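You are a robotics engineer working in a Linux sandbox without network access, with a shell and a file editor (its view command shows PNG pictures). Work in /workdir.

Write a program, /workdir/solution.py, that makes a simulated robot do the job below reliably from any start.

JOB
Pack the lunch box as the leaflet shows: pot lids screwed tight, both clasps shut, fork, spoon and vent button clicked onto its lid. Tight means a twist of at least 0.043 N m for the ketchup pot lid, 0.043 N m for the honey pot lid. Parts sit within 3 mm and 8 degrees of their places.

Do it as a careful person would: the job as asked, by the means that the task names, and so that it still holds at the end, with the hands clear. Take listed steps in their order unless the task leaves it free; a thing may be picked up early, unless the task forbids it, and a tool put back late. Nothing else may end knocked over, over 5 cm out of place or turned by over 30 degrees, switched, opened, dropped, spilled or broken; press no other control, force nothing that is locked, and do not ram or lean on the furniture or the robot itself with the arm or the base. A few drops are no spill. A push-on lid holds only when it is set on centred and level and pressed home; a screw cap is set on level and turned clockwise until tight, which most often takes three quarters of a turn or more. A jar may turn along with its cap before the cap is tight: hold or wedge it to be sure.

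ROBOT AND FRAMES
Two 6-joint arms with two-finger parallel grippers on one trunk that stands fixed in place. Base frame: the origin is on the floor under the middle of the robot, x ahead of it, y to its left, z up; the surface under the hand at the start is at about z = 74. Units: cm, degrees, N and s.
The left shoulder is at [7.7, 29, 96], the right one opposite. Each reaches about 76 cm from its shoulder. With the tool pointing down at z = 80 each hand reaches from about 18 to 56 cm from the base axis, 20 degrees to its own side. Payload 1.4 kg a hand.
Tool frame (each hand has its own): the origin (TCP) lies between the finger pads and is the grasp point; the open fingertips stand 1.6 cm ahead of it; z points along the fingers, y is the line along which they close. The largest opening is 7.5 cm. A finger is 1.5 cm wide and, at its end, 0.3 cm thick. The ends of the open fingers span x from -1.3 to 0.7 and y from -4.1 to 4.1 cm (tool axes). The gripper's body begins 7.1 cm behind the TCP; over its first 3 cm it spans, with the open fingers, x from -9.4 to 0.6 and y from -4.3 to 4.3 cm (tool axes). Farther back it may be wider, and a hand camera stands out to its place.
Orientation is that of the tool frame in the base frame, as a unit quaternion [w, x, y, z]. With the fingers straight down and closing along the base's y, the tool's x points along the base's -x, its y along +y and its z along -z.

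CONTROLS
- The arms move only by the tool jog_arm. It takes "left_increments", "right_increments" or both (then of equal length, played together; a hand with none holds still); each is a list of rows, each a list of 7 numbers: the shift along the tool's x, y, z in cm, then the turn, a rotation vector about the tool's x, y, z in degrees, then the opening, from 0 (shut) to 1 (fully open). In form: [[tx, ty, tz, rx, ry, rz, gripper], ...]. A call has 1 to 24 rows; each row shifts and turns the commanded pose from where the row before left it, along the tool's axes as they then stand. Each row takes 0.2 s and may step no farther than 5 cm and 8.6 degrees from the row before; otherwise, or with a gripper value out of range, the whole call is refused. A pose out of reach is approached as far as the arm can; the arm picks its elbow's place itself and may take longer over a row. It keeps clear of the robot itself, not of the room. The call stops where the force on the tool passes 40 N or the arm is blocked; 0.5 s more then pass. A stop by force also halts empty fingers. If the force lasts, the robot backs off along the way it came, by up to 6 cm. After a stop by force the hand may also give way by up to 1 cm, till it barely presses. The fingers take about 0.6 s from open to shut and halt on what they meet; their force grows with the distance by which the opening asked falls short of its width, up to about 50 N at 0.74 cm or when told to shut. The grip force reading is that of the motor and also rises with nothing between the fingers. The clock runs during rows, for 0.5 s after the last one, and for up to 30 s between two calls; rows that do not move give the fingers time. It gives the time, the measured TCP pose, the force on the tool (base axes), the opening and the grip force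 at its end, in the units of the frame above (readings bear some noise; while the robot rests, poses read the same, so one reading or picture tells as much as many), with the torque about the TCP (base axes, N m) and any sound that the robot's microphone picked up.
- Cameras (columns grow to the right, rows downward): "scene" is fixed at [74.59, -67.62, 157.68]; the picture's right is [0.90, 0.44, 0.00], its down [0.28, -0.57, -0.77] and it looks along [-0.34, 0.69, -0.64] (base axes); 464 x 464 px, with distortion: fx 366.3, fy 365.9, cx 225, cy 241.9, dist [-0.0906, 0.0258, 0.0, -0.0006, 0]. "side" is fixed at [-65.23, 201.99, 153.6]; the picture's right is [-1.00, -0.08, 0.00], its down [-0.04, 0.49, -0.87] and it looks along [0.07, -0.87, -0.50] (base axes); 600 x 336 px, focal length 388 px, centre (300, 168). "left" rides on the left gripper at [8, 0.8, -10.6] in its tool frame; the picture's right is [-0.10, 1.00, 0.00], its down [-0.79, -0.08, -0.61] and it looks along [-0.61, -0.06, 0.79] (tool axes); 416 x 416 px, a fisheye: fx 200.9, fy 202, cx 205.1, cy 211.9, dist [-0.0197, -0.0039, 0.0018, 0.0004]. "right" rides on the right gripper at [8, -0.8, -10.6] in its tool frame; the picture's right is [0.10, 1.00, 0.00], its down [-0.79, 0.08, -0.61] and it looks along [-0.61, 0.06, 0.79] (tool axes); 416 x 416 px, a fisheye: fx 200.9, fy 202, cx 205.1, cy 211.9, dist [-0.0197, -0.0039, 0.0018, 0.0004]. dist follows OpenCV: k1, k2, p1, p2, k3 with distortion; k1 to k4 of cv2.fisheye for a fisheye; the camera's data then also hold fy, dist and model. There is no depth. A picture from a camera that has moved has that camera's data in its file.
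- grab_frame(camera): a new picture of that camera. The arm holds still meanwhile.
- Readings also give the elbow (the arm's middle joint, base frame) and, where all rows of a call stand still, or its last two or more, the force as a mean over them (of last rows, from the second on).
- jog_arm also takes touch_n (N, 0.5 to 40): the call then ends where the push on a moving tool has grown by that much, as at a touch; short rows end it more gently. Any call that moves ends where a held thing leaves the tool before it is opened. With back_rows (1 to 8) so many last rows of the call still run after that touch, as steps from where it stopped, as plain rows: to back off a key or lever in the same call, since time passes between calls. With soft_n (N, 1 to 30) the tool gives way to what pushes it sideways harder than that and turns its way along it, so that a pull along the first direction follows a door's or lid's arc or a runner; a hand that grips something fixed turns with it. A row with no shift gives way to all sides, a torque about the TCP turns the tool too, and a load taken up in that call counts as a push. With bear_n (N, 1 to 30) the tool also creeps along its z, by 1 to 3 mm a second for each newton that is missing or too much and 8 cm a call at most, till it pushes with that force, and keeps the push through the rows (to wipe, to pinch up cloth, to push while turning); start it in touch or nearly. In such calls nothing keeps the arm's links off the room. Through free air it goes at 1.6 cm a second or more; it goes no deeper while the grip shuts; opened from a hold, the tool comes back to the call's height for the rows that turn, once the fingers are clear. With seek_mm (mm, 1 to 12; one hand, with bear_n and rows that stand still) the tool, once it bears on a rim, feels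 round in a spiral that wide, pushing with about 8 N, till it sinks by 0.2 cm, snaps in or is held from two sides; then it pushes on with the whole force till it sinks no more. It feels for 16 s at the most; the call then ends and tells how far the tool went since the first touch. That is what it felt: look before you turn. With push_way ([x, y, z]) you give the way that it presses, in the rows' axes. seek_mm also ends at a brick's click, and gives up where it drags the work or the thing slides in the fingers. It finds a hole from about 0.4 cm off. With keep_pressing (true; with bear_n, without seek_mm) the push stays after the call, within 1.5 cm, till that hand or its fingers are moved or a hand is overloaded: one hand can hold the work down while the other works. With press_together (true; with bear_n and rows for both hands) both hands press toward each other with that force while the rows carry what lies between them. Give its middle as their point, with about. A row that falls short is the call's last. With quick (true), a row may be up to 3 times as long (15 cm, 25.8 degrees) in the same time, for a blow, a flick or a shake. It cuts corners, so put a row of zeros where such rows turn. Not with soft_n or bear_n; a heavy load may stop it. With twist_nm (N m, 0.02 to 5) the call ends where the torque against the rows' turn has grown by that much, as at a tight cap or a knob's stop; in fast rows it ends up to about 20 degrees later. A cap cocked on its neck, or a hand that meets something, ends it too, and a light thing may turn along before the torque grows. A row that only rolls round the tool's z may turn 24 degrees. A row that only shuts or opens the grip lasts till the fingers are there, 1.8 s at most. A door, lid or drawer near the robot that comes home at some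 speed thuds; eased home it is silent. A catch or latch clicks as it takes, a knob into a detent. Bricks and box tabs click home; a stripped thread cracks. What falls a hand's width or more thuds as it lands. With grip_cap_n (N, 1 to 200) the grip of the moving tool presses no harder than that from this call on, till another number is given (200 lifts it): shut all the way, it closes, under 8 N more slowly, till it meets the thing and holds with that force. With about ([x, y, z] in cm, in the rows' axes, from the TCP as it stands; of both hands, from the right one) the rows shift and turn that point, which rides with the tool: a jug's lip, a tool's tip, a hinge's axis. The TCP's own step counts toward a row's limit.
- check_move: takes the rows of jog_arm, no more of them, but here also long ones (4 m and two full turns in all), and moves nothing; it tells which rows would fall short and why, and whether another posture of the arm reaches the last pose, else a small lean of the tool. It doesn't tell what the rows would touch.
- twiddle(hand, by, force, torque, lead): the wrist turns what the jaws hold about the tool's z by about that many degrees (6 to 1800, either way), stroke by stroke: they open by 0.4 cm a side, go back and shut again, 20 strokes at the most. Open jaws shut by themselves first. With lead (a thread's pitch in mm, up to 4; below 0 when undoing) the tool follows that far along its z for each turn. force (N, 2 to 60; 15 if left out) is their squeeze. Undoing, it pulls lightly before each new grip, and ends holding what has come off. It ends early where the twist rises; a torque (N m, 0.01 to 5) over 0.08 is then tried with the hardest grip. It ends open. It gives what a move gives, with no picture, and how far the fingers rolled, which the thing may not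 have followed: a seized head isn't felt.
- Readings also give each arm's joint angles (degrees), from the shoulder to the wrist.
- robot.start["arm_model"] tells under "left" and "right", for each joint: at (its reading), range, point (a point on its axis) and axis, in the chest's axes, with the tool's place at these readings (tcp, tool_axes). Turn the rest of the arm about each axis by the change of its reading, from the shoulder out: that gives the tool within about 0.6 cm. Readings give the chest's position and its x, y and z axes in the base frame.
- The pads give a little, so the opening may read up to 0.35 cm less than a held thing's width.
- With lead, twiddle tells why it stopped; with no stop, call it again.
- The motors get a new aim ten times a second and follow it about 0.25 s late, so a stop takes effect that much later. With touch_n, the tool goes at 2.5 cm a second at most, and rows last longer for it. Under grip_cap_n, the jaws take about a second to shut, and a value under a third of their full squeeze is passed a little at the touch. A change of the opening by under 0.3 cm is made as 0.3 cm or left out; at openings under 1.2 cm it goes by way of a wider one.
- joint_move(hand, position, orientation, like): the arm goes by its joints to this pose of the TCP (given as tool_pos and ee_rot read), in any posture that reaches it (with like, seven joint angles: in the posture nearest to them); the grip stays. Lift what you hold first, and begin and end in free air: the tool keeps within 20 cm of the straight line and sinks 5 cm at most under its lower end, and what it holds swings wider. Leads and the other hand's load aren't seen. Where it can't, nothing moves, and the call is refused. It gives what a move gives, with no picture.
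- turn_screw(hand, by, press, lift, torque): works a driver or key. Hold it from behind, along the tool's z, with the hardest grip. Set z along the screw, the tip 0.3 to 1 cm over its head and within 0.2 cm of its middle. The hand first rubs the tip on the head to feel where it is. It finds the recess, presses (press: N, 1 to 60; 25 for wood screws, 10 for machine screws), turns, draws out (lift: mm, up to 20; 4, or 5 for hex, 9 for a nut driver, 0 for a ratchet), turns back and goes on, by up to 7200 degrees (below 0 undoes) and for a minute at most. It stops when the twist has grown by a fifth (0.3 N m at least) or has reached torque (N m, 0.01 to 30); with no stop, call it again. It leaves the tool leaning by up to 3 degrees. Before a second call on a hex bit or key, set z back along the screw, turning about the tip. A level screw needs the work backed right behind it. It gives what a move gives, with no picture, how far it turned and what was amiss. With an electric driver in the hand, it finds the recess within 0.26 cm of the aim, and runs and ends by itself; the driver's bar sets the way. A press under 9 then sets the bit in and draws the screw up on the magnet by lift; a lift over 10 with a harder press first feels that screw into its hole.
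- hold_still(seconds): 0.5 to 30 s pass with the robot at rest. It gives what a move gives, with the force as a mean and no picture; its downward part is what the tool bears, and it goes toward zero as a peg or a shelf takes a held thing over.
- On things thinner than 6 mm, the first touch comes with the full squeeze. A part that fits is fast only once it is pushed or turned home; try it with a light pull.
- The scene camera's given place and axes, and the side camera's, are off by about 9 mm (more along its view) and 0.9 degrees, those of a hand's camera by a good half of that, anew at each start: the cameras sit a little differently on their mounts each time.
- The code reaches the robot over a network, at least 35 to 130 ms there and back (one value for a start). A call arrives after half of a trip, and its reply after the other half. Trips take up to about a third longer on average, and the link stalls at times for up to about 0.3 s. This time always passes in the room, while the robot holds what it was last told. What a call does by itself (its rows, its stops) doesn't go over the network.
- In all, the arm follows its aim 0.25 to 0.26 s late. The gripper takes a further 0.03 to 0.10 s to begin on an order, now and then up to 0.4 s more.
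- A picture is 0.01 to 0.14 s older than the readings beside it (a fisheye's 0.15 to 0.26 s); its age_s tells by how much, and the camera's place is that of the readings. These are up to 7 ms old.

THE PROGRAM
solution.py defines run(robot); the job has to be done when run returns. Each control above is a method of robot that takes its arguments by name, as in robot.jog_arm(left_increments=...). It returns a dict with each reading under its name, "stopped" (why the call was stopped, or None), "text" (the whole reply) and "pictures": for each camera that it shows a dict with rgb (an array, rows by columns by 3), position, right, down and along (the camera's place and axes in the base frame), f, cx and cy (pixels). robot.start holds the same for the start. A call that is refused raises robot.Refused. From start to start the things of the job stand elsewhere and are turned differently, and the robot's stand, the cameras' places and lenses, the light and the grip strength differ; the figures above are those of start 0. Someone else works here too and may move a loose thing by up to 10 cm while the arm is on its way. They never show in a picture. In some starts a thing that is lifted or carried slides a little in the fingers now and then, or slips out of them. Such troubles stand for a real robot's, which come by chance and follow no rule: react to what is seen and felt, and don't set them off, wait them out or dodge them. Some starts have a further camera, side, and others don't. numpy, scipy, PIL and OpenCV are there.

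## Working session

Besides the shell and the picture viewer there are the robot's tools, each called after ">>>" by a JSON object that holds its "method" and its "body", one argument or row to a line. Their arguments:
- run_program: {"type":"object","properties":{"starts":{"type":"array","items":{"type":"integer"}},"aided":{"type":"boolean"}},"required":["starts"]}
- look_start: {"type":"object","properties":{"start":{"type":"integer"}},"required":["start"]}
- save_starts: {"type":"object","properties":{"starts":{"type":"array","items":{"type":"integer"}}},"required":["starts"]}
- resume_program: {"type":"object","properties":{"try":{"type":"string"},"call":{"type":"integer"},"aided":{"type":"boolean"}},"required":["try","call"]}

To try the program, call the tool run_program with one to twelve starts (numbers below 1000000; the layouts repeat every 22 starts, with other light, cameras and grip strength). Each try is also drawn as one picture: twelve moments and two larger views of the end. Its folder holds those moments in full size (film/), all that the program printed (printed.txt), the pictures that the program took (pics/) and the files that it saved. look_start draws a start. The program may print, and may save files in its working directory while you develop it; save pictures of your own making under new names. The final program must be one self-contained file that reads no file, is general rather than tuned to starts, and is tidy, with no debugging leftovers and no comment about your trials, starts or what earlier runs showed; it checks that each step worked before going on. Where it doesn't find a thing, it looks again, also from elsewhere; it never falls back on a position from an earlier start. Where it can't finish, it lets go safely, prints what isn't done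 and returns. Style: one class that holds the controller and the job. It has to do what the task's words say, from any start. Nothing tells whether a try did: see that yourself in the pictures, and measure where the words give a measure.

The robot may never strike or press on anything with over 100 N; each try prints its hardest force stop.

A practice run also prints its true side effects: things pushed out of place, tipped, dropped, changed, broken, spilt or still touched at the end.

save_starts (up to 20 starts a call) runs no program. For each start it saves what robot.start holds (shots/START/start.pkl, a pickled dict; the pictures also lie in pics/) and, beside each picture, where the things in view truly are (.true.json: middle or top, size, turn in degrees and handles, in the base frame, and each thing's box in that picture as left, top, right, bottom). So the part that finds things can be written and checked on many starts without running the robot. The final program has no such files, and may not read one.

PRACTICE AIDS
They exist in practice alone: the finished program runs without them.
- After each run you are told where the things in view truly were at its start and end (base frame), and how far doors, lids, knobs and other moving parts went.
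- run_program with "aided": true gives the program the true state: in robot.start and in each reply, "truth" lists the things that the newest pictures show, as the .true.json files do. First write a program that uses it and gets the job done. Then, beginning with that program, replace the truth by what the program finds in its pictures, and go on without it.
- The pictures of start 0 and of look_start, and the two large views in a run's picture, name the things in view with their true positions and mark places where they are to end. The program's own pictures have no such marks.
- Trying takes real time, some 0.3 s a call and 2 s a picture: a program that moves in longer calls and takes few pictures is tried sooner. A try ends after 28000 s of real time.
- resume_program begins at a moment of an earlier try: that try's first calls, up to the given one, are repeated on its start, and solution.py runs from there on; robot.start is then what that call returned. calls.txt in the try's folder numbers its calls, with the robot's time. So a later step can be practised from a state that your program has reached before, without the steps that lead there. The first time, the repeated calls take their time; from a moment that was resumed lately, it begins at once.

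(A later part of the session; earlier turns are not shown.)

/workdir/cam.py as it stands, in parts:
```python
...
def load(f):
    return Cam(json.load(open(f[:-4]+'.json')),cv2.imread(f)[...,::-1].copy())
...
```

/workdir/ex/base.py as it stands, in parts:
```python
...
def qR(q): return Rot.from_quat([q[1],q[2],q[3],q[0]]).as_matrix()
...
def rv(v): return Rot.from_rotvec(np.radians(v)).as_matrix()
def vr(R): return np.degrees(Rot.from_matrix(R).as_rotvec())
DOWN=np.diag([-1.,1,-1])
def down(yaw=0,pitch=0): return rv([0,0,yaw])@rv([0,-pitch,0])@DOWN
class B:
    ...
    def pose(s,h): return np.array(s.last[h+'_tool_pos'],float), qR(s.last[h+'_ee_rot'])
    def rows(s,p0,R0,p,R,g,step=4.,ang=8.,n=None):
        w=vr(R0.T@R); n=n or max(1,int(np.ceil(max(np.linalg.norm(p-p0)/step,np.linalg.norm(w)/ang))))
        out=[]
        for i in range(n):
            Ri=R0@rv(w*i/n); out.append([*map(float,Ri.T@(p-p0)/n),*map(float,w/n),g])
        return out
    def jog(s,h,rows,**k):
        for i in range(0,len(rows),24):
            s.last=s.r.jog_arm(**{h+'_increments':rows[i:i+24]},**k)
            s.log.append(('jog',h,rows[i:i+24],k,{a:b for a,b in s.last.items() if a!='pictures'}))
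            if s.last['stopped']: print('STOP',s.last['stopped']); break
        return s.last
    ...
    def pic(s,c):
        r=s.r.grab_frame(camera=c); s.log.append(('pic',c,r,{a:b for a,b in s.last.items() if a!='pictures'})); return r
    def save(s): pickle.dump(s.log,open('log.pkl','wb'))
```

```bash
cd /workdir; cat $(ls -d runs/* | tail -1)/printed.txt | cut -c1-700
```

```text
mv [0, 0, 0] (0, 0, 0) 1 0 {} err [ 0.01 -0.03 -0.01] [ 0.    0.   -0.11] F [-0.3, 0.3, -0.6] [-0.02, 0.0, -0.03] w 7.49 0.8
mv [15, -6, -8] (0, 0, 0) 6 0 {} err [-0.28  0.09  0.18] [-0.46 -0.23 -0.23] F [-8.2, -1.9, -1.5] [-0.03, 0.0, -0.06] w 7.49 2.6
mv [0, 0, 0] (0, 0, 0) 1 0 {} err [-0.25  0.07  0.18] [-0.45 -0.23 -0.35] F [-6.9, -1.7, -1.5] [-0.02, -0.02, -0.06] w 7.49 3.4
mv [0, 0, 0] (0, 0, 0) 1 0 {} err [-0.24  0.07  0.18] [-0.45 -0.23 -0.35] F [-7.5, -1.7, -2.4] [-0.05, 0.0, -0.04] w 7.49 4.1
mv [0, 0, 0] (0, 0, 0) 1 0 {} err [-0.24  0.07  0.18] [-0.45 -0.23 -0.35] F [-6.9, -1.2, -0.8] [-0.02, -0.03, -0.06] w 7.49 4.9
mv [0, 0, 0] (0, 0, 0) 1 0 {} err [-0.2   0.04  0.19] [-0.34 -0.23 -0.35] F [-6.3, -0.9, -1.2] [-0.04, -0.02, -0.04] w 7.49 9.3
mv [0.1, 0, 0] (0, 0, 0) 1 0 {} err [-0.17  0.08  0.17] [-0.34 -0.34 -0.23] F [-7.9, -1.4, -1.1] [-0.04, -0.02, -0.04] w 7.49 10.1
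mv [0.1, 0, 0] (0, 0, 0) 1 0 {} err [-0.08  0.03  0.22] [-0.34 -0.46 -0.23] F [-7.2, -2.1, -1.3] [-0.03, -0.08, -0.05] w 7.49 10.9
mv [0.1, 0, 0] (0, 0, 0) 1 0 {} err [-0.09  0.04  0.11] [-0.34 -0.46 -0.23] F [-7.1, -0.5, -1.2] [-0.04, -0.07, -0.06] w 7.49 11.7
mv [0.1, 0, 0] (0, 0, 0) 1 0 {} err [-0.11  0.03  0.16] [-0.34 -0.57 -0.23] F [-7.3, -0.8, -1.4] [-0.03, -0.04, -0.06] w 7.49 12.5
mv [0.1, 0, 0] (0, 0, 0) 1 0 {} err [-0.09  0.06  0.21] [-0.34 -0.57 -0.23] F [-7.2, -0.9, -1.6] [-0.06, -0.06, -0.04] w 7.49 13.3
mv [0.1, 0, 0] (0, 0, 0) 1 0 {} err [-0.08  0.1   0.23] [-0.34 -0.69 -0.23] F [-6.9, -0.5, -1.7] [-0.04, -0.06, -0.06] w 7.49 14.1
mv [-0.1, 0, 0] (0, 0, 0) 1 0 {} err [0.03 0.12 0.24] [-0.23 -0.69 -0.23] F [1.2, 1.3, 0.1] [-0.07, -0.04, -0.02] w 7.49 14.8
mv [-0.1, 0, 0] (0, 0, 0) 1 0 {} err [0.13 0.1  0.23] [-0.34 -0.69 -0.23] F [1.1, 2.3, 1.8] [-0.02, -0.02, -0.07] w 7.49 15.6
mv [-0.1, 0, 0] (0, 0, 0) 1 0 {} err [0.21 0.11 0.22] [-0.34 -0.69 -0.23] F [0.7, 0.7, 1.8] [-0.04, 0.03, -0.02] w 7.49 16.4
mv [-0.1, 0, 0] (0, 0, 0) 1 0 {} err [0.1  0.04 0.04] [-0.46 -0.12 -0.23] F [2.2, 1.0, 1.5] [-0.05, 0.01, -0.02] w 7.49 17.2
mv [-0.1, 0, 0] (0, 0, 0) 1 0 {} err [ 0.03  0.01 -0.12] [-0.46  0.11 -0.23] F [4.6, 2.9, -0.3] [-0.06, 0.01, -0.04] w 7.49 18.0
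mv [-0.1, 0, 0] (0, 0, 0) 1 0 {} err [-0.01 -0.02 -0.29] [-0.46  0.46 -0.23] F [5.2, 1.4, 0.9] [-0.02, 0.03, -0.03] w 7.49 18.7
mv [0, 0.1, 0] (0, 0, 0) 1 0 {} err [-0.02 -0.09 -0.29] [-0.46  0.46 -0.23] F [2.9, 0.8, -0.4] [-0.04, 0.04, -0.04] w 7.49 19.5
mv [0, 0.1, 0] (0, 0, 0) 1 0 {} err [-0.02 -0.18 -0.29] [-0.46  0.46 -0.12] F [3.0, 0.9, 0.6] [-0.02, 0.02, -0.02] w 7.49 20.3
mv [0, 0.1, 0] (0, 0, 0) 1 0 {} err [-0.06 -0.22 -0.27] [-0.57  0.46 -0.  ] F [0.7, -0.3, -0.9] [-0.01, 0.02, 0.02] w 7.49 21.1
mv [0, 0.1, 0] (0, 0, 0) 1 0 {} err [-0.06 -0.23 -0.26] [-0.57  0.46 -0.  ] F [1.0, 0.0, -0.1] [-0.05, 0.0, 0.03] w 7.49 21.9
mv [0, 0.1, 0] (0, 0, 0) 1 0 {} err [-0.06 -0.31 -0.26] [-0.57  0.46 -0.  ] F [0.6, 0.0, 0.0] [-0.02, 0.0, 0.03] w 7.49 22.6
mv [0, 0.1, 0] (0, 0, 0) 1 0 {} err [-0.06 -0.4  -0.26] [-0.57  0.46  0.11] F [2.5, -0.2, 0.4] [-0.05, 0.05, 0.05] w 7.49 23.4
mv [0, -0.1, 0] (0, 0, 0) 1 0 {} err [-0.06 -0.29 -0.26] [-0.57  0.46  0.11] F [1.9, 0.1, 0.0] [-0.04, 0.0, 0.03] w 7.49 24.2
mv [0, -0.1, 0] (0, 0, 0) 1 0 {} err [-0.06 -0.21 -0.26] [-0.57  0.46  0.11] F [0.6, -0.6, -1.1] [-0.07, -0.01, 0.0] w 7.49 25.0
mv [0, -0.1, 0] (0, 0, 0) 1 0 {} err [-0.02 -0.15 -0.26] [-0.57  0.34 -0.  ] F [4.5, 0.6, 0.8] [-0.05, 0.05, 0.01] w 7.49 25.8
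mv [0, -0.1, 0] (0, 0, 0) 1 0 {} err [-0.01 -0.15 -0.24] [-0.57  0.34 -0.12] F [1.6, 0.4, -0.3] [-0.04, 0.01, -0.01] w 7.49 26.5
mv [0, -0.1, 0] (0, 0, 0) 1 0 {} err [-0.03 -0.06 -0.34] [-0.57  0.46 -0.12] F [2.5, 0.9, 0.5] [-0.04, 0.0, -0.01] w 7.49 27.3
mv [0, -0.1, 0] (0, 0, 0) 1 0 {} err [-0.02 -0.01 -0.33] [-0.46  0.46 -0.23] F [5.2, 1.0, 1.0] [-0.04, 0.01, -0.02] w 7.49 28.1
mv [0, 0, 0.1] (0, 0, 0) 1 0 {} err [-0.03 -0.01 -0.43] [-0.46  0.46 -0.23] F [3.8, 2.5, 0.8] [-0.04, -0.02, -0.05] w 7.49 28.9
mv [0, 0, 0.1] (0, 0, 0) 1 0 {} err [-0.03 -0.01 -0.52] [-0.46  0.46 -0.23] F [3.0, 0.9, 0.3] [-0.03, -0.01, -0.06] w 7.49 29.7
mv [0, 0, 0.1] (0, 0, 0) 1 0 {} err [-0.06 -0.04 -0.6 ] [-0.46  0.46 -0.23] F [2.5, 1.4, -0.8] [-0.04, -0.03, 0.01] w 7.49 30.4
mv [0, 0, 0.1] (0, 0, 0) 1 0 {} err [-0.11 -0.05 -0.69] [-0.46  0.57 -0.23] F [0.9, 0.3, -0.9] [-0.05, -0.05, 0.0] w 7.49 31.2
mv [0, 0, 0.1] (0, 0, 0) 1 0 {} err [-0.18 -0.04 -0.76] [-0.57  0.69 -0.23] F [-0.5, 0.3, -1.9] [-0.07, -0.05, 0.03] w 7.49 32.0
mv [0, 0, 0.1] (0, 0, 0) 1 0 {} err [-0.25 -0.07 -0.78] [-0.57  0.8  -0.23] F [2.5, 1.4, -2.2] [0.0, -0.06, -0.04] w 7.49 32.8
mv [0, 0, -0.1] (0, 0, 0) 1 0 {} err [-0.21 -0.08 -0.7 ] [-0.57  0.8  -0.23] F [-0.3, 0.3, -1.7] [-0.06, -0.05, -0.08] w 7.49 33.6
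mv [0, 0, -0.1] (0, 0, 0) 1 0 {} err [-0.21 -0.06 -0.6 ] [-0.57  0.8  -0.23] F [1.6, 1.4, -1.4] [-0.03, -0.03, -0.02] w 7.49 34.4
mv [0, 0, -0.1] (0, 0, 0) 1 0 {} err [-0.21 -0.06 -0.51] [-0.57  0.8  -0.23] F [2.1, 0.1, 0.0] [-0.03, -0.02, -0.04] w 7.49 35.1
mv [0, 0, -0.1] (0, 0, 0) 1 0 {} err [-0.2  -0.05 -0.41] [-0.57  0.69 -0.23] F [2.9, 0.9, 0.4] [-0.02, 0.05, -0.01] w 7.49 35.9
mv [0, 0, -0.1] (0, 0, 0) 1 0 {} err [-0.12 -0.06 -0.29] [-0.46  0.57 -0.23] F [9.0, 2.0, 0.6] [-0.06, 0.03, -0.03] w 7.49 36.8
mv [0, 0, -0.1] (0, 0, 0) 1 0 {} err [-0.11 -0.05 -0.25] [-0.46  0.57 -0.23] F [5.5, 1.9, 0.6] [-0.07, 0.06, 0.0] w 7.49 37.6
mv [0, 0, 0.5] (0, 0, 0) 1 0 {} err [-0.21 -0.07 -0.7 ] [-0.46  0.69 -0.23] F [6.5, 2.3, -0.6] [-0.02, -0.11, -0.05] w 7.49 38.4
mv [0, 0, 0.5] (0, 0, 0) 1 0 {} err [-0.22 -0.07 -0.81] [-0.57  0.92 -0.23] F [-1.1, 0.4, -2.0] [-0.05, -0.07, -0.04] w 7.49 39.1
mv [0, 0, 0.5] (0, 0, 0) 1 0 {} err [-0.2  -0.09 -0.91] [-0.57  0.92 -0.23] F [-0.7, 0.2, -2.4] [-0.03, -0.06, -0.04] w 7.49 39.9
mv [0, 0, 0.5] (0, 0, 0) 1 0 {} err [-0.2  -0.11 -0.99] [-0.57  0.92 -0.23] F [-0.5, -0.1, -2.3] [-0.05, -0.06, -0.08] w 7.49 40.7
mv [0, 0, -0.5] (0, 0, 0) 1 0 {} err [-0.16 -0.08 -0.51] [-0.57  0.8  -0.23] F [4.3, 0.7, 0.3] [-0.06, 0.0, -0.02] w 7.49 41.5
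mv [0, 0, -0.5] (0, 0, 0) 1 0 {} err [-0.09 -0.08 -0.35] [-0.46  0.57 -0.23] F [5.1, 1.8, 1.3] [-0.03, 0.07, -0.08] w 7.49 42.2
mv [0, 0, -0.5] (0, 0, 0) 1 0 {} err [-0.04 -0.09 -0.21] [-0.57  0.46 -0.23] F [9.7, 2.4, 1.5] [-0.08, 0.06, -0.03] w 7.49 43.1
mv [0, 0, -0.5] (0, 0, 0) 1 0 {} err [-0.09 -0.02 -0.13] [-0.57  0.46 -0.12] F [4.1, 1.4, 1.2] [-0.04, 0.01, -0.03] w 7.49 43.9
mv [0, 0, 0] [0, 0, 0.5] 1 0 {} err [-0.15 -0.05 -0.27] [-0.58  0.57 -0.39] F [4.1, 0.2, 1.3] [-0.02, 0.03, -0.03] w 7.49 44.7
mv [0, 0, 0] [0, 0, 0.5] 1 0 {} err [-0.17 -0.06 -0.27] [-0.36  0.57 -0.32] F [-1.3, 0.1, -0.2] [-0.03, -0.04, -0.03] w 7.49 45.5
mv [0, 0, 0] [0, 0, 0.5] 1 0 {} err [-0.17 -0.05 -0.26] [-0.36  0.57 -0.59] F [-0.4, -0.9, -1.2] [-0.04, -0.06, -0.06] w 7.49 46.2
mv [0, 0, 0] [0, 0, 0.5] 1 0 {} err [-0.17 -0.05 -0.27] [-0.37  0.56 -0.63] F [2.6, 0.5, 0.6] [0.02, 0.02, -0.07] w 7.49 47.0
mv [0, 0, 0] [0, 0, -0.5] 1 0 {} err [-0.17 -0.06 -0.26] [-0.36  0.57 -0.24] F [2.3, 0.7, 0.3] [-0.04, 0.03, 0.04] w 7.49 47.8
mv [0, 0, 0] [0, 0, -0.5] 1 0 {} err [-0.16 -0.08 -0.26] [-0.36  0.57  0.03] F [2.6, 1.0, -0.2] [0.03, 0.04, 0.03] w 7.49 48.6
mv [0, 0, 0] [0, 0, -0.5] 1 0 {} err [-0.16 -0.08 -0.26] [-0.36  0.57  0.41] F [2.0, -0.7, -1.0] [0.01, 0.02, 0.07] w 7.49 49.4
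mv [0, 0, 0] [0, 0, -0.5] 1 0 {} err [-0.15 -0.07 -0.26] [-0.35  0.57  0.46] F [3.6, 0.6, 1.1] [-0.03, 0.01, 0.03] w 7.49 50.1
mv [0, 0, 0] [0, 0.5, 0] 1 0 {} err [-0.19 -0.09 -0.22] [-0.35  0.3   0.46] F [-8.2, -1.4, -3.2] [-0.05, -0.04, -0.02] w 7.49 50.9
mv [0, 0, 0] [0, 0.5, 0] 1 0 {} err [-0.15 -0.05  0.1 ] [-0.12 -0.31  0.34] F [-6.3, -1.0, -1.3] [-0.07, 0.0, 0.01] w 7.49 51.7
mv [0, 0, 0] [0, 0.5, 0] 1 0 {} err [-0.04 -0.06  0.29] [-0.11 -0.81  0.34] F [-0.8, 0.6, 0.1] [-0.06, -0.07, 0.01] w 7.49 52.6
mv [0, 0, 0] [0, 0.5, 0] 1 0 {} err [-0.12 -0.06  0.24] [-0.34 -0.63  0.35] F [-4.4, -0.6, -0.6] [0.01, -0.06, 0.05] w 7.49 53.4
mv [0, 0, 0] [0, -0.5, 0] 1 0 {} err [-0.04 -0.05  0.26] [-0.23 -0.13  0.35] F [-2.3, 0.1, 0.4] [-0.06, -0.02, 0.05] w 7.49 54.1
mv [0, 0, 0] [0, -0.5, 0] 1 0 {} err [0.08 0.01 0.08] [-0.12 -0.08  0.23] F [4.9, 1.8, 1.6] [-0.05, 0.01, 0.01] w 7.49 54.9
mv [0, 0, 0] [0, -0.5, 0] 1 0 {} err [-0.14 -0.04 -0.39] [-0.23  0.76  0.23] F [5.8, 1.8, 1.0] [0.01, 0.06, 0.04] w 7.49 55.7
mv [0, 0, 0] [0, -0.5, 0] 1 0 {} err [-0.05  0.03 -0.41] [-0.23  1.03  0.23] F [6.1, 0.8, 0.0] [0.05, 0.04, 0.05] w 7.49 56.5
mv [0, 0, 10] (0, 0, 0) 3 0 {} err [-0.23 -0.07 -3.65] [-0.12  0.8   0.23] F [2.2, 0.6, -1.1] [0.02, -0.03, 0.02] w 7.49 57.7
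mv [0, 0, -10] (0, 0, 0) 3 0 {} err [ 0.07 -0.01 -2.1 ] [ 0.34 -1.15  0.12] F [-2.1, 0.3, 1.5] [0.0, 0.03, -0.04] w 7.49 58.9
mv [0, 0, 10] (0, 0, 0) 10 4 {} err [-0.23 -0.2  -2.95] [ 0.12 -0.34  0.  ] F [-5.4, -0.6, -2.8] [0.0, -0.1, -0.02] w 7.49 62.2
mv [0, 0, -10] (0, 0, 0) 10 4 {} err [ 0.01 -0.11 -2.2 ] [ 0.23 -0.92  0.12] F [1.3, 0.3, 2.1] [0.0, 0.06, 0.01] w 7.49 65.6
mv [0, 10, 0] (0, 0, 0) 10 4 {} err [-0.03 -0.32 -2.56] [ 0.57 -0.57  0.23] F [-6.9, -3.6, -1.2] [0.06, -0.02, 0.04] w 7.49 69.0
mv [0, -10, 0] (0, 0, 0) 10 4 {} err [-0.19  0.02 -3.28] [-0.11  0.69 -0.11] F [6.4, 2.3, -0.4] [-0.01, 0.06, -0.03] w 7.49 72.4
mv [5, 0, 0] (0, 0, 0) 10 4 {} err [-0.23  0.06 -2.49] [ 0.23 -0.69 -0.11] F [-8.9, -0.8, -2.2] [-0.01, -0.01, -0.05] w 7.49 75.8
mv [-5, 0, 0] (0, 0, 0) 10 4 {} err [-0.13 -0.3  -3.32] [-0.12  0.69  0.23] F [7.0, 0.1, 0.2] [-0.01, 0.09, 0.07] w 7.49 79.1
clock: 79.1
left_tool_pos: [30.63, 12.99, 100.3]
left_ee_rot: [0.0, 0.002, 1.0, -0.004]
left_wrist_force: [-0.7, 0.3, 0.7]
left_mean force: [0.28, -0.24, -0.3]
left_torque: [0.02, 0.0, 0.0]
left_width: 7.49
left_grasp_force: 0.2
left_joint angles: [30.2, 14.2, 0.0, 83.3, 82.2, 89.6, 29.9]
left_elbow: [13.3, 25.69, 121.61]
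right_tool_pos: [45.51, -20.34, 86.41]
right_ee_rot: [0.003, -0.004, 1.0, 0.0]
right_wrist_force: [7.0, 0.1, 0.2]
right_mean force: [7.43, 0.95, 0.16]
right_torque: [-0.01, 0.09, 0.07]
right_width: 7.49
right_grasp_force: 0.1
right_joint angles: [12.5, 43.1, 0.0, 71.7, 64.9, 90.1, 12.0]
right_elbow: [25.6, -25.69, 115.32]
right joints allow a turn about the tool's z of: [110.0, -130.0]
chest position: [0.01, -0.01, 96.01]
chest axes: [[1.0, 0.0, 0.0], [0.0, 1.0, 0.0], [0.0, 0.0, 1.0]]
{'stopped': None, 'text': 'right hand would fall short: row 1 (row 1: joint 4 at its end (1 is at the shoulder); short by 23.1 cm and 0.0 degrees; no clear posture reaches the last pose from here)', 'right hand would fall short': 'row 1 (row 1: joint 4 at its end (1 is at the shoulder); short by 23.1 cm and 0.0 degrees; no clear posture reaches the last pose from here)', 'pictures': {}}
{'stopped': None, 'text': 'right hand would fall short: row 2, 3, 4, 5, 6 (row 2: joint 4 at its end (1 is at the shoulder); short by 3.1 cm and 0.0 degrees; no clear posture reaches the last pose from here)', 'right hand would fall short': 'row 2, 3, 4, 5, 6 (row 2: joint 4 at its end (1 is at the shoulder); short by 3.1 cm and 0.0 degrees; no clear posture reaches the last pose from here)', 'pictures': {}}
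['Refused', '__class__', '__delattr__', '__dict__', '__dir__', '__doc__', '__eq__', '__firstlineno__', '__format__', '__ge__', '__getattr__', '__getattribute__', '__getstate__', '__gt__', '__hash__', '__init__', '__init_subclass__', '__le__', '__lt__', '__module__', '__ne__', '__new__', '__reduce__', '__reduce_ex__', '__repr__', '__setattr__', '__sizeof__', '__static_attributes__', '__str__', '__subclasshook__', '__weakref__', '_answer', '_n', 'start']
```

```bash
cd /workdir; cat > t_kin.py <<'E'
import pickle, numpy as np
exec(open('ex/base.py').read())
np.set_printoptions(precision=3)
for s in (0,1,5,8):
  st=pickle.load(open(f'shots/{s}/start.pkl','rb'))
  for h in ('left','right'):
    m=st['arm_model'][h]; P=np.array(m['point']); A=np.array(m['axis']); at=np.array(m['at']); tcp=np.array(m['tcp']); R=np.array(m['tool_axes']).T
    tgt=np.array([0,0,0,90,90,90,0.])
    for j in range(6,-1,-1):
        if j==2: continue
        Q=rv(A[j]/np.linalg.norm(A[j])*(tgt[j]-at[j]))
        tcp=P[j]+Q@(tcp-P[j]); R=Q@R
        for k in range(j+1,7): P[k]=P[j]+Q@(P[k]-P[j]); A[k]=Q@A[k]
    print(s,h,P.ravel().round(2),tcp.round(2),vr(R@DOWN.T).round(2))
    if s==0: print(A.round(3).ravel())
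E
python3 t_kin.py
```

```text
0 left [ 6.   30.   -4.09  8.   30.    0.    8.   30.    0.    8.   30.   26.4  32.5  30.   32.4  36.45 30.   25.   32.5  30.   21.47] [28.1  29.99  8.37] [ 0.    0.01 -0.  ]
[ 0.  0. -1.  0.  1.  0.  0.  0.  0.  0.  1.  0.  0.  1. -0.  1. -0. -0.  0. -0.  1.]
0 right [  6.   -30.    -4.09   8.   -30.     0.     8.   -30.     0.     8.   -30.    26.4   32.5  -30.    32.4   36.45 -29.99  25.    32.5  -30.    21.46] [ 28.1  -30.     8.37] [-0.    0.01  0.01]
[ 0.  0.  1. -0.  1.  0.  0.  0.  0. -0.  1.  0. -0.  1.  0. -1. -0.  0. -0. -0. -1.]
1 left [ 6.   30.   -4.09  8.   29.99  0.    8.   29.99  0.    8.   30.   26.4  32.5  30.   32.41 36.45 30.   25.   32.5  30.   21.48] [28.1  29.99  8.37] [-0. -0.  0.]
1 right [  6.   -30.    -4.09   8.   -30.     0.     8.   -30.     0.     8.   -30.    26.4   32.5  -30.    32.4   36.45 -30.    25.    32.5  -29.99  21.47] [ 28.1  -30.     8.37] [-0.    0.01  0.  ]
5 left [ 6.   30.   -4.09  8.   30.    0.    8.   30.    0.    8.   29.99 26.4  32.51 30.   32.4  36.45 30.   25.   32.5  30.   21.47] [28.1  30.    8.36] [0. 0. 0.]
5 right [  6.   -30.    -4.09   8.   -30.     0.     8.   -30.     0.     8.   -30.    26.4   32.5  -30.    32.4   36.45 -30.    25.    32.5  -30.    21.47] [ 28.1  -30.     8.37] [-0.   -0.01 -0.01]
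8 left [ 6.   30.   -4.09  8.   30.    0.    8.   30.    0.    8.   30.   26.4  32.5  29.99 32.4  36.45 30.   25.   32.5  30.   21.47] [28.1  30.    8.37] [ 0. -0. -0.]
8 right [  6.   -30.    -4.09   8.   -30.    -0.     8.   -30.    -0.     8.   -30.    26.4   32.51 -30.    32.4   36.45 -30.    25.    32.51 -30.    21.47] [ 28.1  -29.99   8.37] [0.01 0.   0.01]
```

```bash
cd /workdir; cat >> ex/base.py <<'E'
SGN={'left':1,'right':-1}
FORE=np.hypot(24.5,6); FA=np.degrees(np.arctan2(6,24.5))
def fk(h,q):
    s=SGN[h]; A=rv([0,0,-s*q[0]]); p=np.array([6,30*s,96.])+A@[2,0,0]
    A=A@rv([0,q[1],0]); p=p+A@[0,0,26.4]
    A=A@rv([0,q[2]-90,0]); p=p+A@[24.5,0,6]
    A=A@rv([0,q[3]-90,0]); p=p+A@[0,0,-7.4]
    A=A@rv([s*(q[4]-90),0,0])@rv([0,0,s*q[5]])@DOWN
    return p+A@[4.4,0,16.63],A
def ik(h,p,R):
    s=SGN[h]; W=np.array(p)-R@[4.4,0,16.63]-[6,30*s,96]
    a=np.degrees(np.arctan2(W[1],W[0]))
    f,be,ga=Rot.from_matrix(rv([0,0,-a])@R@DOWN).as_euler('YXZ',degrees=True)
    r=np.hypot(W[0],W[1])-2+7.4*np.sin(np.radians(f)); z=W[2]+7.4*np.cos(np.radians(f))
    d=np.hypot(r,z); c=(d*d-26.4**2-FORE**2)/(2*26.4*FORE)
    if abs(c)>1: return None
    e=np.arccos(c); q2=np.degrees(np.arctan2(r,z)-np.arctan2(FORE*np.sin(e),26.4+FORE*np.cos(e)))
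    q4=np.degrees(e)+FA
    return np.array([-s*a,q2,q4,f-q2-q4+180,90+s*be,s*ga])
LO=np.array([-148,-88,20,-88,2,-118]); HI=np.array([173,118,175,88,178,118])
def ok(h,p,R,m=2):
    q=ik(h,p,R); return q is not None and (q>LO+m).all() and (q<HI-m).all()
E
cat > t_kin.py <<'E'
exec(open('ex/base.py').read())
L=pickle.load(open('runs/006_start0/log.pkl','rb'))
st=pickle.load(open('shots/0/start.pkl','rb'))
h='right'; cp=np.array(st[h+'_tool_pos']); cR=qR(st[h+'_ee_rot'])
for e in L[:67]:
    for r in e[2]: cp=cp+cR@r[:3]; cR=cR@rv(r[3:6])
    r=e[4]; q=np.array(r[h+'_joint angles'])[[0,1,3,4,5,6]]
    qm=ik(h,r[h+'_tool_pos'],qR(r[h+'_ee_rot'])); qc=ik(h,cp,cR)
    print(qm-q, qc-qc*0, qm-qc)
E
python3 t_kin.py
```

```text
[ 0.05  0.04  0.   -0.   -0.    0.03] [29.02 12.07 91.65 75.32 90.4  28.79] [-0.07 -0.02  0.05 -0.03 -0.    0.05]
[ 0.07 -0.05  0.12 -0.12  0.12  0.06] [12.81 41.72 66.3  70.96 90.11 12.58] [ 0.36 -0.87  1.03 -0.28  0.51  0.58]
[0.02 0.01 0.02 0.02 0.12 0.13] [12.81 41.72 66.3  70.96 90.11 12.58] [ 0.31 -0.81  0.92 -0.23  0.51  0.65]
[ 0.02  0.03 -0.02  0.04  0.12  0.13] [12.81 41.72 66.3  70.96 90.11 12.58] [ 0.31 -0.78  0.88 -0.21  0.51  0.65]
[ 0.02  0.03 -0.02  0.04  0.12  0.13] [12.81 41.72 66.3  70.96 90.11 12.58] [ 0.31 -0.78  0.88 -0.21  0.51  0.65]
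[-0.07  0.09 -0.04  0.07  0.01  0.04] [12.81 41.72 66.3  70.96 90.11 12.58] [ 0.22 -0.73  0.76 -0.18  0.39  0.56]
[ 0.06  0.04 -0.03  0.11  0.03 -0.05] [12.78 41.98 65.84 71.14 90.11 12.55] [ 0.28 -0.75  0.83 -0.34  0.42  0.5 ]
[ 0.05  0.07 -0.13  0.16  0.06  0.05] [12.75 42.25 65.38 71.33 90.11 12.52] [ 0.2  -0.68  0.59 -0.27  0.44  0.42]
[ 0.04  0.14 -0.13  0.09  0.06  0.03] [12.72 42.52 64.92 71.52 90.11 12.49] [ 0.22 -0.68  0.85 -0.53  0.44  0.44]
[ 0.01  0.01  0.02 -0.04  0.08  0.01] [12.7  42.8  64.46 71.72 90.11 12.47] [ 0.22 -0.89  1.06 -0.66  0.47  0.44]
[ 0.02  0.04 -0.06  0.11  0.08  0.01] [12.67 43.07 63.99 71.91 90.11 12.44] [ 0.25 -0.83  0.85 -0.5   0.47  0.47]
[ 0.04 -0.07  0.15 -0.11  0.11  0.04] [12.64 43.35 63.51 72.11 90.11 12.41] [ 0.3  -0.92  0.94 -0.62  0.5   0.53]
[ 0.02  0.04  0.02 -0.01 -0.    0.02] [12.67 43.07 63.99 71.91 90.11 12.44] [ 0.26 -0.63  0.43 -0.42  0.38  0.48]
[0.04 0.06 0.01 0.01 0.11 0.03] [12.7  42.8  64.46 71.72 90.11 12.47] [ 0.25 -0.34 -0.05 -0.2   0.5   0.47]
[ 0.06  0.01  0.01 -0.04  0.11  0.05] [12.72 42.52 64.92 71.52 90.11 12.49] [ 0.24 -0.11 -0.41 -0.07  0.5   0.46]
[ 0.03  0.12 -0.18  0.12  0.09  0.02] [12.75 42.25 65.38 71.33 90.11 12.52] [ 0.17  0.26 -0.56  0.29  0.48  0.4 ]
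[ 0.02 -0.07  0.04  0.01  0.04  0.01] [12.78 41.98 65.84 71.14 90.11 12.55] [ 0.14  0.35 -0.3   0.17  0.43  0.37]
[-0.01  0.07 -0.08  0.03 -0.04 -0.01] [12.81 41.72 66.3  70.96 90.11 12.58] [ 0.08  0.65 -0.37  0.27  0.35  0.31]
[-0.07  0.06  0.04 -0.08 -0.04  0.03] [12.93 41.78 66.19 71.   90.12 12.7 ] [ 0.    0.58 -0.25  0.22  0.35  0.23]
[-0.04  0.07  0.02  0.03 -0.04 -0.06] [13.06 41.84 66.09 71.04 90.12 12.83] [-0.1   0.53 -0.17  0.19  0.34  0.01]
[-0.01 -0.07  0.04 -0.03  0.08 -0.04] [13.18 41.9  65.98 71.09 90.12 12.95] [-0.09  0.43 -0.04  0.19  0.45 -0.09]
[ 0.01  0.09 -0.07  0.03  0.08  0.07] [13.3  41.97 65.87 71.13 90.12 13.07] [-0.1   0.42 -0.05  0.2   0.45 -0.1 ]
[ 0.03  0.1  -0.1   0.14  0.08 -0.  ] [13.43 42.03 65.77 71.17 90.13 13.2 ] [-0.2   0.37  0.04  0.17  0.45 -0.2 ]
[ 0.05  0.11 -0.21  0.15  0.08 -0.09] [13.55 42.09 65.66 71.22 90.13 13.32] [-0.3   0.32  0.13  0.13  0.45 -0.42]
[ 0.07  0.12 -0.22  0.16  0.08 -0.08] [13.43 42.03 65.77 71.17 90.13 13.2 ] [-0.16  0.39  0.01  0.18  0.45 -0.28]
[ 0.04  0.1  -0.1   0.05  0.08 -0.01] [13.3  41.97 65.87 71.13 90.12 13.07] [-0.06  0.44 -0.08  0.22  0.45 -0.18]
[ 0.08  0.05 -0.13  0.02  0.1   0.05] [13.18 41.9  65.98 71.09 90.12 12.95] [-0.    0.45 -0.11  0.13  0.48 -0.  ]
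[0.04 0.   0.   0.03 0.1  0.02] [13.06 41.84 66.09 71.04 90.12 12.83] [-0.02  0.46 -0.19  0.19  0.48  0.1 ]
[ 0.02  0.1  -0.11  0.16  0.08  0.01] [12.93 41.78 66.19 71.   90.12 12.7 ] [ 0.09  0.62 -0.2   0.16  0.46  0.21]
[ 0.01  0.06 -0.16  0.13 -0.04  0.01] [12.81 41.72 66.3  70.96 90.11 12.58] [ 0.1   0.64 -0.26  0.17  0.35  0.33]
[ 0.01  0.03 -0.02  0.01 -0.04  0.01] [12.81 41.7  66.1  71.17 90.11 12.58] [ 0.1   0.63 -0.02 -0.06  0.35  0.33]
[ 0.01  0.03 -0.04  0.03 -0.04  0.01] [12.81 41.68 65.91 71.38 90.11 12.58] [ 0.1   0.65  0.16 -0.25  0.35  0.33]
[-0.02 -0.08  0.09  0.   -0.04 -0.02] [12.81 41.66 65.71 71.6  90.11 12.58] [ 0.07  0.56  0.48 -0.5   0.35  0.3 ]
[-0.03 -0.09  0.11 -0.09 -0.06 -0.03] [12.81 41.64 65.51 71.81 90.11 12.58] [ 0.07  0.57  0.7  -0.61  0.32  0.3 ]
[ 0.04 -0.11  0.11 -0.12  0.02  0.04] [12.81 41.63 65.31 72.03 90.11 12.58] [ 0.13  0.56  0.9  -0.66  0.41  0.36]
[ 0.01 -0.11  0.1  -0.11 -0.    0.01] [12.81 41.61 65.11 72.25 90.11 12.58] [ 0.1   0.48  1.09 -0.66  0.38  0.33]
[-0.01 -0.    0.07  0.01 -0.   -0.01] [12.81 41.63 65.31 72.03 90.11 12.58] [ 0.08  0.57  0.76 -0.42  0.38  0.31]
[ 0.01  0.01 -0.05  0.02 -0.    0.01] [12.81 41.64 65.51 71.81 90.11 12.58] [ 0.1   0.57  0.54 -0.19  0.38  0.33]
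[ 0.01  0.01 -0.03  0.   -0.    0.01] [12.81 41.66 65.71 71.6  90.11 12.58] [0.1  0.55 0.36 0.   0.38 0.33]
[ 0.03 -0.09  0.11 -0.16  0.02  0.03] [12.81 41.68 65.91 71.38 90.11 12.58] [0.12 0.44 0.31 0.06 0.41 0.35]
[-0.04 -0.04 -0.03 -0.   -0.06 -0.04] [12.81 41.7  66.1  71.17 90.11 12.58] [ 0.06  0.46 -0.03  0.23  0.32  0.29]
[-0.03  0.   -0.07  0.09 -0.06 -0.03] [12.81 41.72 66.3  70.96 90.11 12.58] [ 0.07  0.49 -0.16  0.34  0.32  0.3 ]
[-0.03 -0.16  0.21 -0.21 -0.09 -0.03] [12.81 41.63 65.31 72.03 90.11 12.58] [ 0.06  0.42  1.   -0.64  0.3   0.29]
[-0.01  0.03 -0.06  0.02 -0.03 -0.01] [12.81 41.56 64.28 73.12 90.11 12.58] [ 0.09  0.67  0.86 -0.51  0.36  0.32]
[-0.04  0.01  0.07  0.01 -0.03 -0.04] [12.81 41.53 63.21 74.23 90.11 12.58] [ 0.06  0.68  1.06 -0.72  0.36  0.29]
[-0.06 -0.05  0.21 -0.17 -0.03  0.04] [12.81 41.52 62.09 75.36 90.11 12.58] [ 0.03  0.64  1.32 -0.94  0.36  0.26]
[-0.03 -0.05  0.14 -0.11 -0.   -0.03] [12.81 41.53 63.21 74.23 90.11 12.58] [0.07 0.62 0.23 0.05 0.38 0.3 ]
[-0.07 -0.02  0.09 -0.04 -0.06  0.03] [12.81 41.56 64.28 73.12 90.11 12.58] [0.02 0.52 0.01 0.13 0.32 0.25]
[-0.04  0.06 -0.15  0.13  0.07  0.05] [12.81 41.63 65.31 72.03 90.11 12.58] [ 0.05  0.53 -0.35  0.4   0.46  0.28]
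[ 0.07  0.05 -0.08  0.17  0.07 -0.05] [12.81 41.72 66.3  70.96 90.11 12.58] [ 0.16  0.44 -0.37  0.51  0.46  0.27]
[ 0.06  0.05 -0.12  0.13  0.05 -0.09] [12.85 41.74 66.26 70.97 90.11 12.12] [0.11 0.41 0.02 0.26 0.44 0.49]
[ 0.02 -0.05  0.14 -0.09  0.02  0.01] [12.9  41.76 66.22 70.98 90.1  11.67] [0.03 0.29 0.21 0.13 0.22 0.34]
[ 0.06 -0.04  0.09 -0.05  0.02 -0.09] [12.94 41.78 66.19 71.   90.09 11.21] [0.02 0.29 0.2  0.15 0.23 0.6 ]
[ 0.   -0.01  0.08 -0.06  0.02 -0.  ] [12.99 41.8  66.16 71.01 90.08 10.76] [0.01 0.29 0.22 0.13 0.24 0.64]
[-0.02 -0.03  0.08 -0.05  0.02  0.09] [12.94 41.78 66.19 71.   90.09 11.21] [0.04 0.29 0.19 0.15 0.23 0.28]
[ 0.03 -0.02  0.07 -0.05  0.02  0.07] [12.9  41.76 66.22 70.98 90.1  11.67] [0.03 0.32 0.15 0.17 0.22 0.  ]
[ 0.02 -0.03  0.08 -0.05  0.02  0.07] [12.85 41.74 66.26 70.97 90.11 12.12] [ 0.07  0.33  0.12  0.18  0.22 -0.35]
[-0.02 -0.01  0.05 -0.04  0.02 -0.  ] [12.81 41.72 66.3  70.96 90.11 12.58] [ 0.08  0.37  0.06  0.21  0.21 -0.38]
[ 0.05  0.12 -0.13  0.03  0.07 -0.04] [12.77 42.29 65.41 71.76 90.   12.54] [ 0.09 -0.07  0.67 -0.23  0.27 -0.37]
[ 0.01 -0.11  0.14 -0.17 -0.03  0.03] [12.73 42.86 64.51 72.57 89.89 12.5 ] [ 0.08 -0.77  1.03 -0.54  0.18 -0.27]
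[-0.04 -0.15  0.17 -0.16 -0.03 -0.01] [12.69 43.45 63.6  73.39 89.78 12.46] [ 0.08 -1.09  1.07 -0.74  0.29 -0.27]
[ 0.01 -0.1   0.1  -0.11  0.05  0.04] [12.65 44.03 62.67 74.21 89.67 12.42] [ 0.17 -1.04  1.12 -0.62  0.48 -0.18]
[-0.04  0.09 -0.18  0.15  0.04 -0.01] [12.69 43.45 63.6  73.39 89.78 12.46] [ 0.08 -0.25 -0.18  0.36  0.25 -0.27]
[-0.01  0.02  0.04  0.02  0.02  0.03] [12.73 42.86 64.51 72.57 89.89 12.5 ] [ 0.06  0.16 -0.46  0.25  0.13 -0.17]
[-0.    0.01  0.07 -0.03 -0.04  0.04] [12.77 42.29 65.41 71.76 90.   12.54] [ 0.03  0.62 -0.04  0.21  0.06 -0.2 ]
[-0.02  0.03  0.03 -0.04  0.01 -0.08] [12.81 41.72 66.3  70.96 90.11 12.58] [ 0.07  1.21 -0.97  0.81 -0.   -0.16]
[-0.02 -0.07  0.15 -0.1  -0.05 -0.08] [12.81 48.13 31.73 99.1  90.11 12.58] [ -0.02  -4.91  17.62 -11.9   -0.06  -0.25]
```

```bash
cd /workdir; cat >> ex/base.py <<'E'
class C(B):
    def go(s,h,p,R,g=None,step=4.,ang=8.,wait=0,quiet=False,**k):
        if g is not None: s.g[h]=g
        p=np.array(p,float); p0,R0=s.cmd[h]
        if not ok(h,p,R,0): print('UNREACH',h,p,ik(h,p,R)); return False
        s.jog(h,s.rows(p0,R0,p,R,s.g[h],step,ang)+[[0,0,0,0,0,0,s.g[h]]]*wait,**k)
        p1,R1=s.pose(h); s.cmd[h]=(p,R)
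        if s.last['stopped']: s.cmd[h]=(p1,R1)
        if not quiet: print(h,'go',p,'err',p1-p,vr(R1@R.T),'F',s.last[h+'_wrist_force'],'w',s.last[h+'_width'],'t',s.last['clock'])
        return True
    def view(s,h,P,dist,yaw=0,pitch=0,off=15,g=None):
        R=down(yaw,pitch); d=np.array([-np.sin(np.radians(off)),0,np.cos(np.radians(off))])
        p=np.array(P,float)-R@(np.array([8,0.8*SGN[h],-10.6])+d*dist)
        if s.go(h,p,R,g,wait=1,quiet=True): s.pic(h); print('view',len([e for e in s.log if e[0]=='pic'])-1,h,P,dist,yaw,pitch,p)
E
cat ex/base.py > solution.py; cat >> solution.py <<'E'
def run(robot):
    b=C(robot)
    b.go('right',[28,-32,100],down())
    h='left'
    B0=[50.6,1.6,78]
    for d,y,p,o in ((26,-30,15,10),(20,-30,15,15),(18,-30,25,15),(22,0,15,15),(22,-60,15,15),(20,-100,5,20),(20,-130,0,20),(24,30,10,20),(22,60,0,20),(20,-30,40,10)):
        b.view(h,B0,d,y,p,o)
    b.go(h,[40,15,95],down(-20,10))
    for P in ([51.8,12,78],[52.2,16,80]):
      for d,y,p,o in ((17,-30,10,15),(17,-100,10,20),(17,-100,35,15),(17,50,0,20)):
        b.view(h,P,d,y,p,o)
    b.go(h,[40,25,95],down(0,10))
    for d,y,p,o in ((24,0,0,10),(17,0,0,15),(17,0,30,15),(17,90,0,15),(17,90,30,15),(17,0,-10,15),(17,-90,0,15),(17,-90,30,15)):
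        b.view(h,[45.6,33.3,76],d,y,p,o)
    b.go(h,[36,30,90],down(0,10))
    for P in ([38.5,21.8,77],[37.5,12.6,75.5],[27,40,76],[38.5,46,75]):
      for d,y,p,o in ((16,0,0,15),(16,0,30,20),(16,-70,20,20)):
        b.view(h,P,d,y,p,o)
      b.go(h,[36,25,92],down(0,10))
    b.go(h,[28,32,100],down())
    h='right'
    for P in ([51,-17.5,79],[49,-8,78],[38,-3,75.5],[29,-10,76],[45,-29,76]):
      b.go(h,[40,-18,94],down(10,10))
      for d,y,p,o in ((17,0,0,15),(17,10,30,20),(17,80,20,20)):
        b.view(h,P,d,y,p,o)
    b.go(h,[35,-20,98],down())
    b.go('right',[38,-6,92],down(0,0))
    b.go('left',[34,18,96],down(-90,50)); b.pic('left')
    b.go('right',[38,-6,92],down(-60,0)); b.pic('left')
    b.go('right',[38,-8,92],down(90,0)); b.pic('left')
    b.go('right',[38,-8,92],down(90,0),g=0,wait=3); b.pic('left'); b.pic('right')
    b.go('right',[38,-6,92],down(0,0)); b.pic('left')
    b.save()
E
```

```text
(no output)
```

>>> {"method": "run_program", "body": {
  "starts": [0]
}}

```text
start 0: the program ran to its end; ended at 139 s after 109 calls; force stops 0; side effects: none; picture: runs/007_start0/film.png
truly, at the start (base frame, cm): lunch box middle [50.6, 1.6, 77.6], turned -96.0 degrees; divider middle [51.0, -15.3, 77.5], turned -88.0 degrees; divider middle [51.2, -19.7, 77.5], turned -88.0 degrees; ice pack middle [48.3, -29.3, 75.5], turned -177.0 degrees; egg bread finger middle [58.5, -28.2, 75.6], turned -102.0 degrees; egg bread finger middle [41.5, -28.1, 75.6], turned 163.0 degrees; pink snack cup middle [30.5, 4.2, 76.1], turned -113.0 degrees; purple snack cup middle [28.2, -10.7, 76.1], turned 140.0 degrees; cherry tomato middle [38.7, -13.9, 76.2], turned -88.0 degrees; round cheese middle [53.8, 19.1, 75.8], turned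 -90.0 degrees; ketchup pot middle [38.5, 21.8, 76.5], turned 92.0 degrees; honey pot middle [25.4, 36.5, 76.5], turned 170.0 degrees; lunch box lid middle [45.6, 33.3, 76.2], turned 2.0 degrees; ketchup pot lid middle [23.6, 29.4, 75.2], turned -61.0 degrees; honey pot lid middle [26.3, 45.4, 74.6], turned 23.0 degrees; lunch fork middle [37.5, 12.6, 75.3], turned -88.0 degrees
truly, at the end (base frame, cm): lunch box middle [50.6, 1.6, 77.6], turned -96.0 degrees; divider middle [51.0, -15.3, 77.5], turned -88.0 degrees; divider middle [51.2, -19.7, 77.5], turned -88.0 degrees; ice pack middle [48.3, -29.3, 75.5], turned -177.0 degrees; egg bread finger middle [58.5, -28.2, 75.6], turned -102.0 degrees; egg bread finger middle [41.5, -28.1, 75.6], turned 163.0 degrees; pink snack cup middle [30.5, 4.2, 76.1], turned -113.0 degrees; purple snack cup middle [28.2, -10.7, 76.1], turned 140.0 degrees; cherry tomato middle [38.7, -13.9, 76.2], turned -88.0 degrees; round cheese middle [53.8, 19.1, 75.8], turned -90.0 degrees; ketchup pot middle [38.5, 21.8, 76.5], turned 92.0 degrees; honey pot middle [25.4, 36.5, 76.5], turned 170.0 degrees; lunch box lid middle [45.6, 33.3, 76.2], turned 2.0 degrees; ketchup pot lid middle [23.6, 29.4, 75.2], turned -61.0 degrees; honey pot lid middle [26.3, 45.4, 74.6], turned 23.0 degrees; lunch fork middle [37.5, 12.6, 75.3], turned -88.0 degrees
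rr [ 0.06  0.15 -0.38] [ 0.04  0.71 -0.46] F [-5.9, 2.3, -1.3] w 7.49 t 70.8
view 25 left [38.5, 46, 75] 16 0 0 [42.36 45.2  79.85]
view 26 left [38.5, 46, 75] 16 0 30 [38.47 45.2  80.1 ]
view 27 left [38.5, 46, 75] 16 -70 20 [38.04 44.92 80.03]
left go [36. 25. 92.] err [ 0.19  0.14 -0.57] [ 0.28  1.4  -0.55] F [0.3, 1.0, -2.6] w 7.49 t 79.8
left go [ 28.  32. 100.] err [ 0.58 -0.06 -0.35] [0.46 1.6  0.  ] F [-4.3, -2.1, -5.0] w 7.49 t 81.2
right go [ 40. -18.  94.] err [-0.55 -0.38  0.24] [0.1  0.57 0.15] F [-0.9, -0.7, -0.1] w 7.49 t 82.8
UNREACH right [ 54.6  -16.7   84.82] None
view 28 right [51, -17.5, 79] 17 10 30 [ 50.08 -16.85  84.75]
view 29 right [51, -17.5, 79] 17 80 20 [ 50.25 -17.15  84.8 ]
right go [ 40. -18.  94.] err [ 0.31  0.08 -0.34] [0.48 0.13 0.18] F [1.4, -0.1, 0.3] w 7.49 t 89.5
UNREACH right [52.6  -7.2  83.82] None
view 30 right [49, -8, 78] 17 10 30 [48.08 -7.35 83.75]
view 31 right [49, -8, 78] 17 80 20 [48.25 -7.65 83.8 ]
right go [ 40. -18.  94.] err [ 0.32  0.33 -0.34] [ 0.12 -0.24  0.72] F [7.0, 2.6, 1.0] w 7.49 t 96.4
view 32 right [38, -3, 75.5] 17 0 0 [41.6  -2.2  81.32]
view 33 right [38, -3, 75.5] 17 10 30 [37.08 -2.35 81.25]
view 34 right [38, -3, 75.5] 17 80 20 [37.25 -2.65 81.3 ]
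right go [ 40. -18.  94.] err [-0.03  0.02 -0.72] [-0.13  1.11  0.95] F [-1.9, -0.6, -2.9] w 7.49 t 105.2
view 35 right [29, -10, 76] 17 0 0 [32.6  -9.2  81.82]
view 36 right [29, -10, 76] 17 10 30 [28.08 -9.35 81.75]
view 37 right [29, -10, 76] 17 80 20 [28.25 -9.65 81.8 ]
right go [ 40. -18.  94.] err [-0.1   0.18 -0.11] [ 0.13 -0.24  0.6 ] F [-6.5, -1.8, -2.8] w 7.49 t 113.8
view 38 right [45, -29, 76] 17 0 0 [ 48.6  -28.2   81.82]
view 39 right [45, -29, 76] 17 10 30 [ 44.08 -28.35  81.75]
view 40 right [45, -29, 76] 17 80 20 [ 44.25 -28.65  81.8 ]
right go [ 35. -20.  98.] err [-0.1  -0.12 -0.66] [0.   0.69 0.34] F [2.3, -0.8, -2.4] w 7.49 t 122.7
right go [38. -6. 92.] err [-0.37 -0.31  0.18] [0.34 0.11 0.34] F [-7.4, -5.7, -2.3] w 7.49 t 124.1
left go [34. 18. 96.] err [ 0.09  0.3  -0.45] [0.93 1.15 0.36] F [-6.0, -1.1, -1.8] w 7.49 t 127.2
right go [38. -6. 92.] err [-0.18  0.08 -0.44] [-0.34  0.33  0.51] F [-1.7, -0.5, -1.1] w 7.49 t 129.7
right go [38. -8. 92.] err [ 0.05 -0.15 -0.45] [-0.81  0.49 -0.65] F [8.3, 5.6, 0.7] w 7.49 t 134.2
right go [38. -8. 92.] err [ 0.04 -0.08 -0.59] [-0.73  0.41 -0.65] F [4.1, 2.9, 1.4] w 0.0 t 136.1
right go [38. -6. 92.] err [ 0.01  0.04 -0.23] [-0.34  0.    0.46] F [7.6, 4.9, 1.7] w 0.0 t 139.3
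```

```bash
cd /workdir; cat $(ls -d runs/* | tail -1)/printed.txt | grep -v ' go ' | cut -c1-200
```

```text
UNREACH left [49.75  1.17 93.4 ] None
UNREACH left [50.61  0.67 87.15] None
view 0 left [50.6, 1.6, 78] 18 -30 25 [50.34  0.83 85.56]
UNREACH left [50.07  0.8  88.88] None
view 1 left [50.6, 1.6, 78] 22 -60 15 [49.64  1.66 88.88]
UNREACH left [49.74  1.3  86.26] None
UNREACH left [49.24  1.23 86.19] None
UNREACH left [49.02 -0.23 89.73] None
UNREACH left [51.53  1.61 88.07] None
view 2 left [50.6, 1.6, 78] 20 -30 40 [48.14  2.1  87.88]
view 3 left [51.8, 12, 78] 17 -30 10 [53.6  10.04 84.36]
view 4 left [51.8, 12, 78] 17 -100 10 [50.8  10.94 83.67]
view 5 left [51.8, 12, 78] 17 -100 35 [51.08 12.52 84.83]
UNREACH left [53.82 13.16 83.37] None
view 6 left [52.2, 16, 80] 17 -30 10 [54.   14.04 86.36]
view 7 left [52.2, 16, 80] 17 -100 10 [51.2  14.94 85.67]
view 8 left [52.2, 16, 80] 17 -100 35 [51.48 16.52 86.83]
UNREACH left [54.22 17.16 85.37] None
view 9 left [45.6, 33.3, 76] 24 0 0 [49.43 32.5  89.04]
view 10 left [45.6, 33.3, 76] 17 0 0 [49.2  32.5  81.82]
view 11 left [45.6, 33.3, 76] 17 0 30 [45.81 32.5  82.84]
view 12 left [45.6, 33.3, 76] 17 90 0 [46.4  36.9  81.82]
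view 13 left [45.6, 33.3, 76] 17 90 30 [46.4  33.51 82.84]
UNREACH left [50.16 32.5  81.11] [-2.79 75.25 25.58 89.15 90.48 -2.74]
view 14 left [45.6, 33.3, 76] 17 -90 0 [44.8  29.7  81.82]
view 15 left [45.6, 33.3, 76] 17 -90 30 [44.8  33.09 82.84]
view 16 left [38.5, 21.8, 77] 16 0 0 [42.36 21.   81.85]
view 17 left [38.5, 21.8, 77] 16 0 30 [38.47 21.   82.1 ]
view 18 left [38.5, 21.8, 77] 16 -70 20 [38.04 20.72 82.03]
view 19 left [37.5, 12.6, 75.5] 16 0 0 [41.36 11.8  80.35]
view 20 left [37.5, 12.6, 75.5] 16 0 30 [37.47 11.8  80.6 ]
view 21 left [37.5, 12.6, 75.5] 16 -70 20 [37.04 11.52 80.53]
view 22 left [27, 40, 76] 16 0 0 [30.86 39.2  80.85]
view 23 left [27, 40, 76] 16 0 30 [26.97 39.2  81.1 ]
view 24 left [27, 40, 76] 16 -70 20 [26.54 38.92 81.03]
view 25 left [38.5, 46, 75] 16 0 0 [42.36 45.2  79.85]
view 26 left [38.5, 46, 75] 16 0 30 [38.47 45.2  80.1 ]
view 27 left [38.5, 46, 75] 16 -70 20 [38.04 44.92 80.03]
UNREACH right [ 54.6  -16.7   84.82] None
view 28 right [51, -17.5, 79] 17 10 30 [ 50.08 -16.85  84.75]
view 29 right [51, -17.5, 79] 17 80 20 [ 50.25 -17.15  84.8 ]
UNREACH right [52.6  -7.2  83.82] None
view 30 right [49, -8, 78] 17 10 30 [48.08 -7.35 83.75]
view 31 right [49, -8, 78] 17 80 20 [48.25 -7.65 83.8 ]
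view 32 right [38, -3, 75.5] 17 0 0 [41.6  -2.2  81.32]
view 33 right [38, -3, 75.5] 17 10 30 [37.08 -2.35 81.25]
view 34 right [38, -3, 75.5] 17 80 20 [37.25 -2.65 81.3 ]
view 35 right [29, -10, 76] 17 0 0 [32.6  -9.2  81.82]
view 36 right [29, -10, 76] 17 10 30 [28.08 -9.35 81.75]
view 37 right [29, -10, 76] 17 80 20 [28.25 -9.65 81.8 ]
view 38 right [45, -29, 76] 17 0 0 [ 48.6  -28.2   81.82]
view 39 right [45, -29, 76] 17 10 30 [ 44.08 -28.35  81.75]
view 40 right [45, -29, 76] 17 80 20 [ 44.25 -28.65  81.8 ]
```

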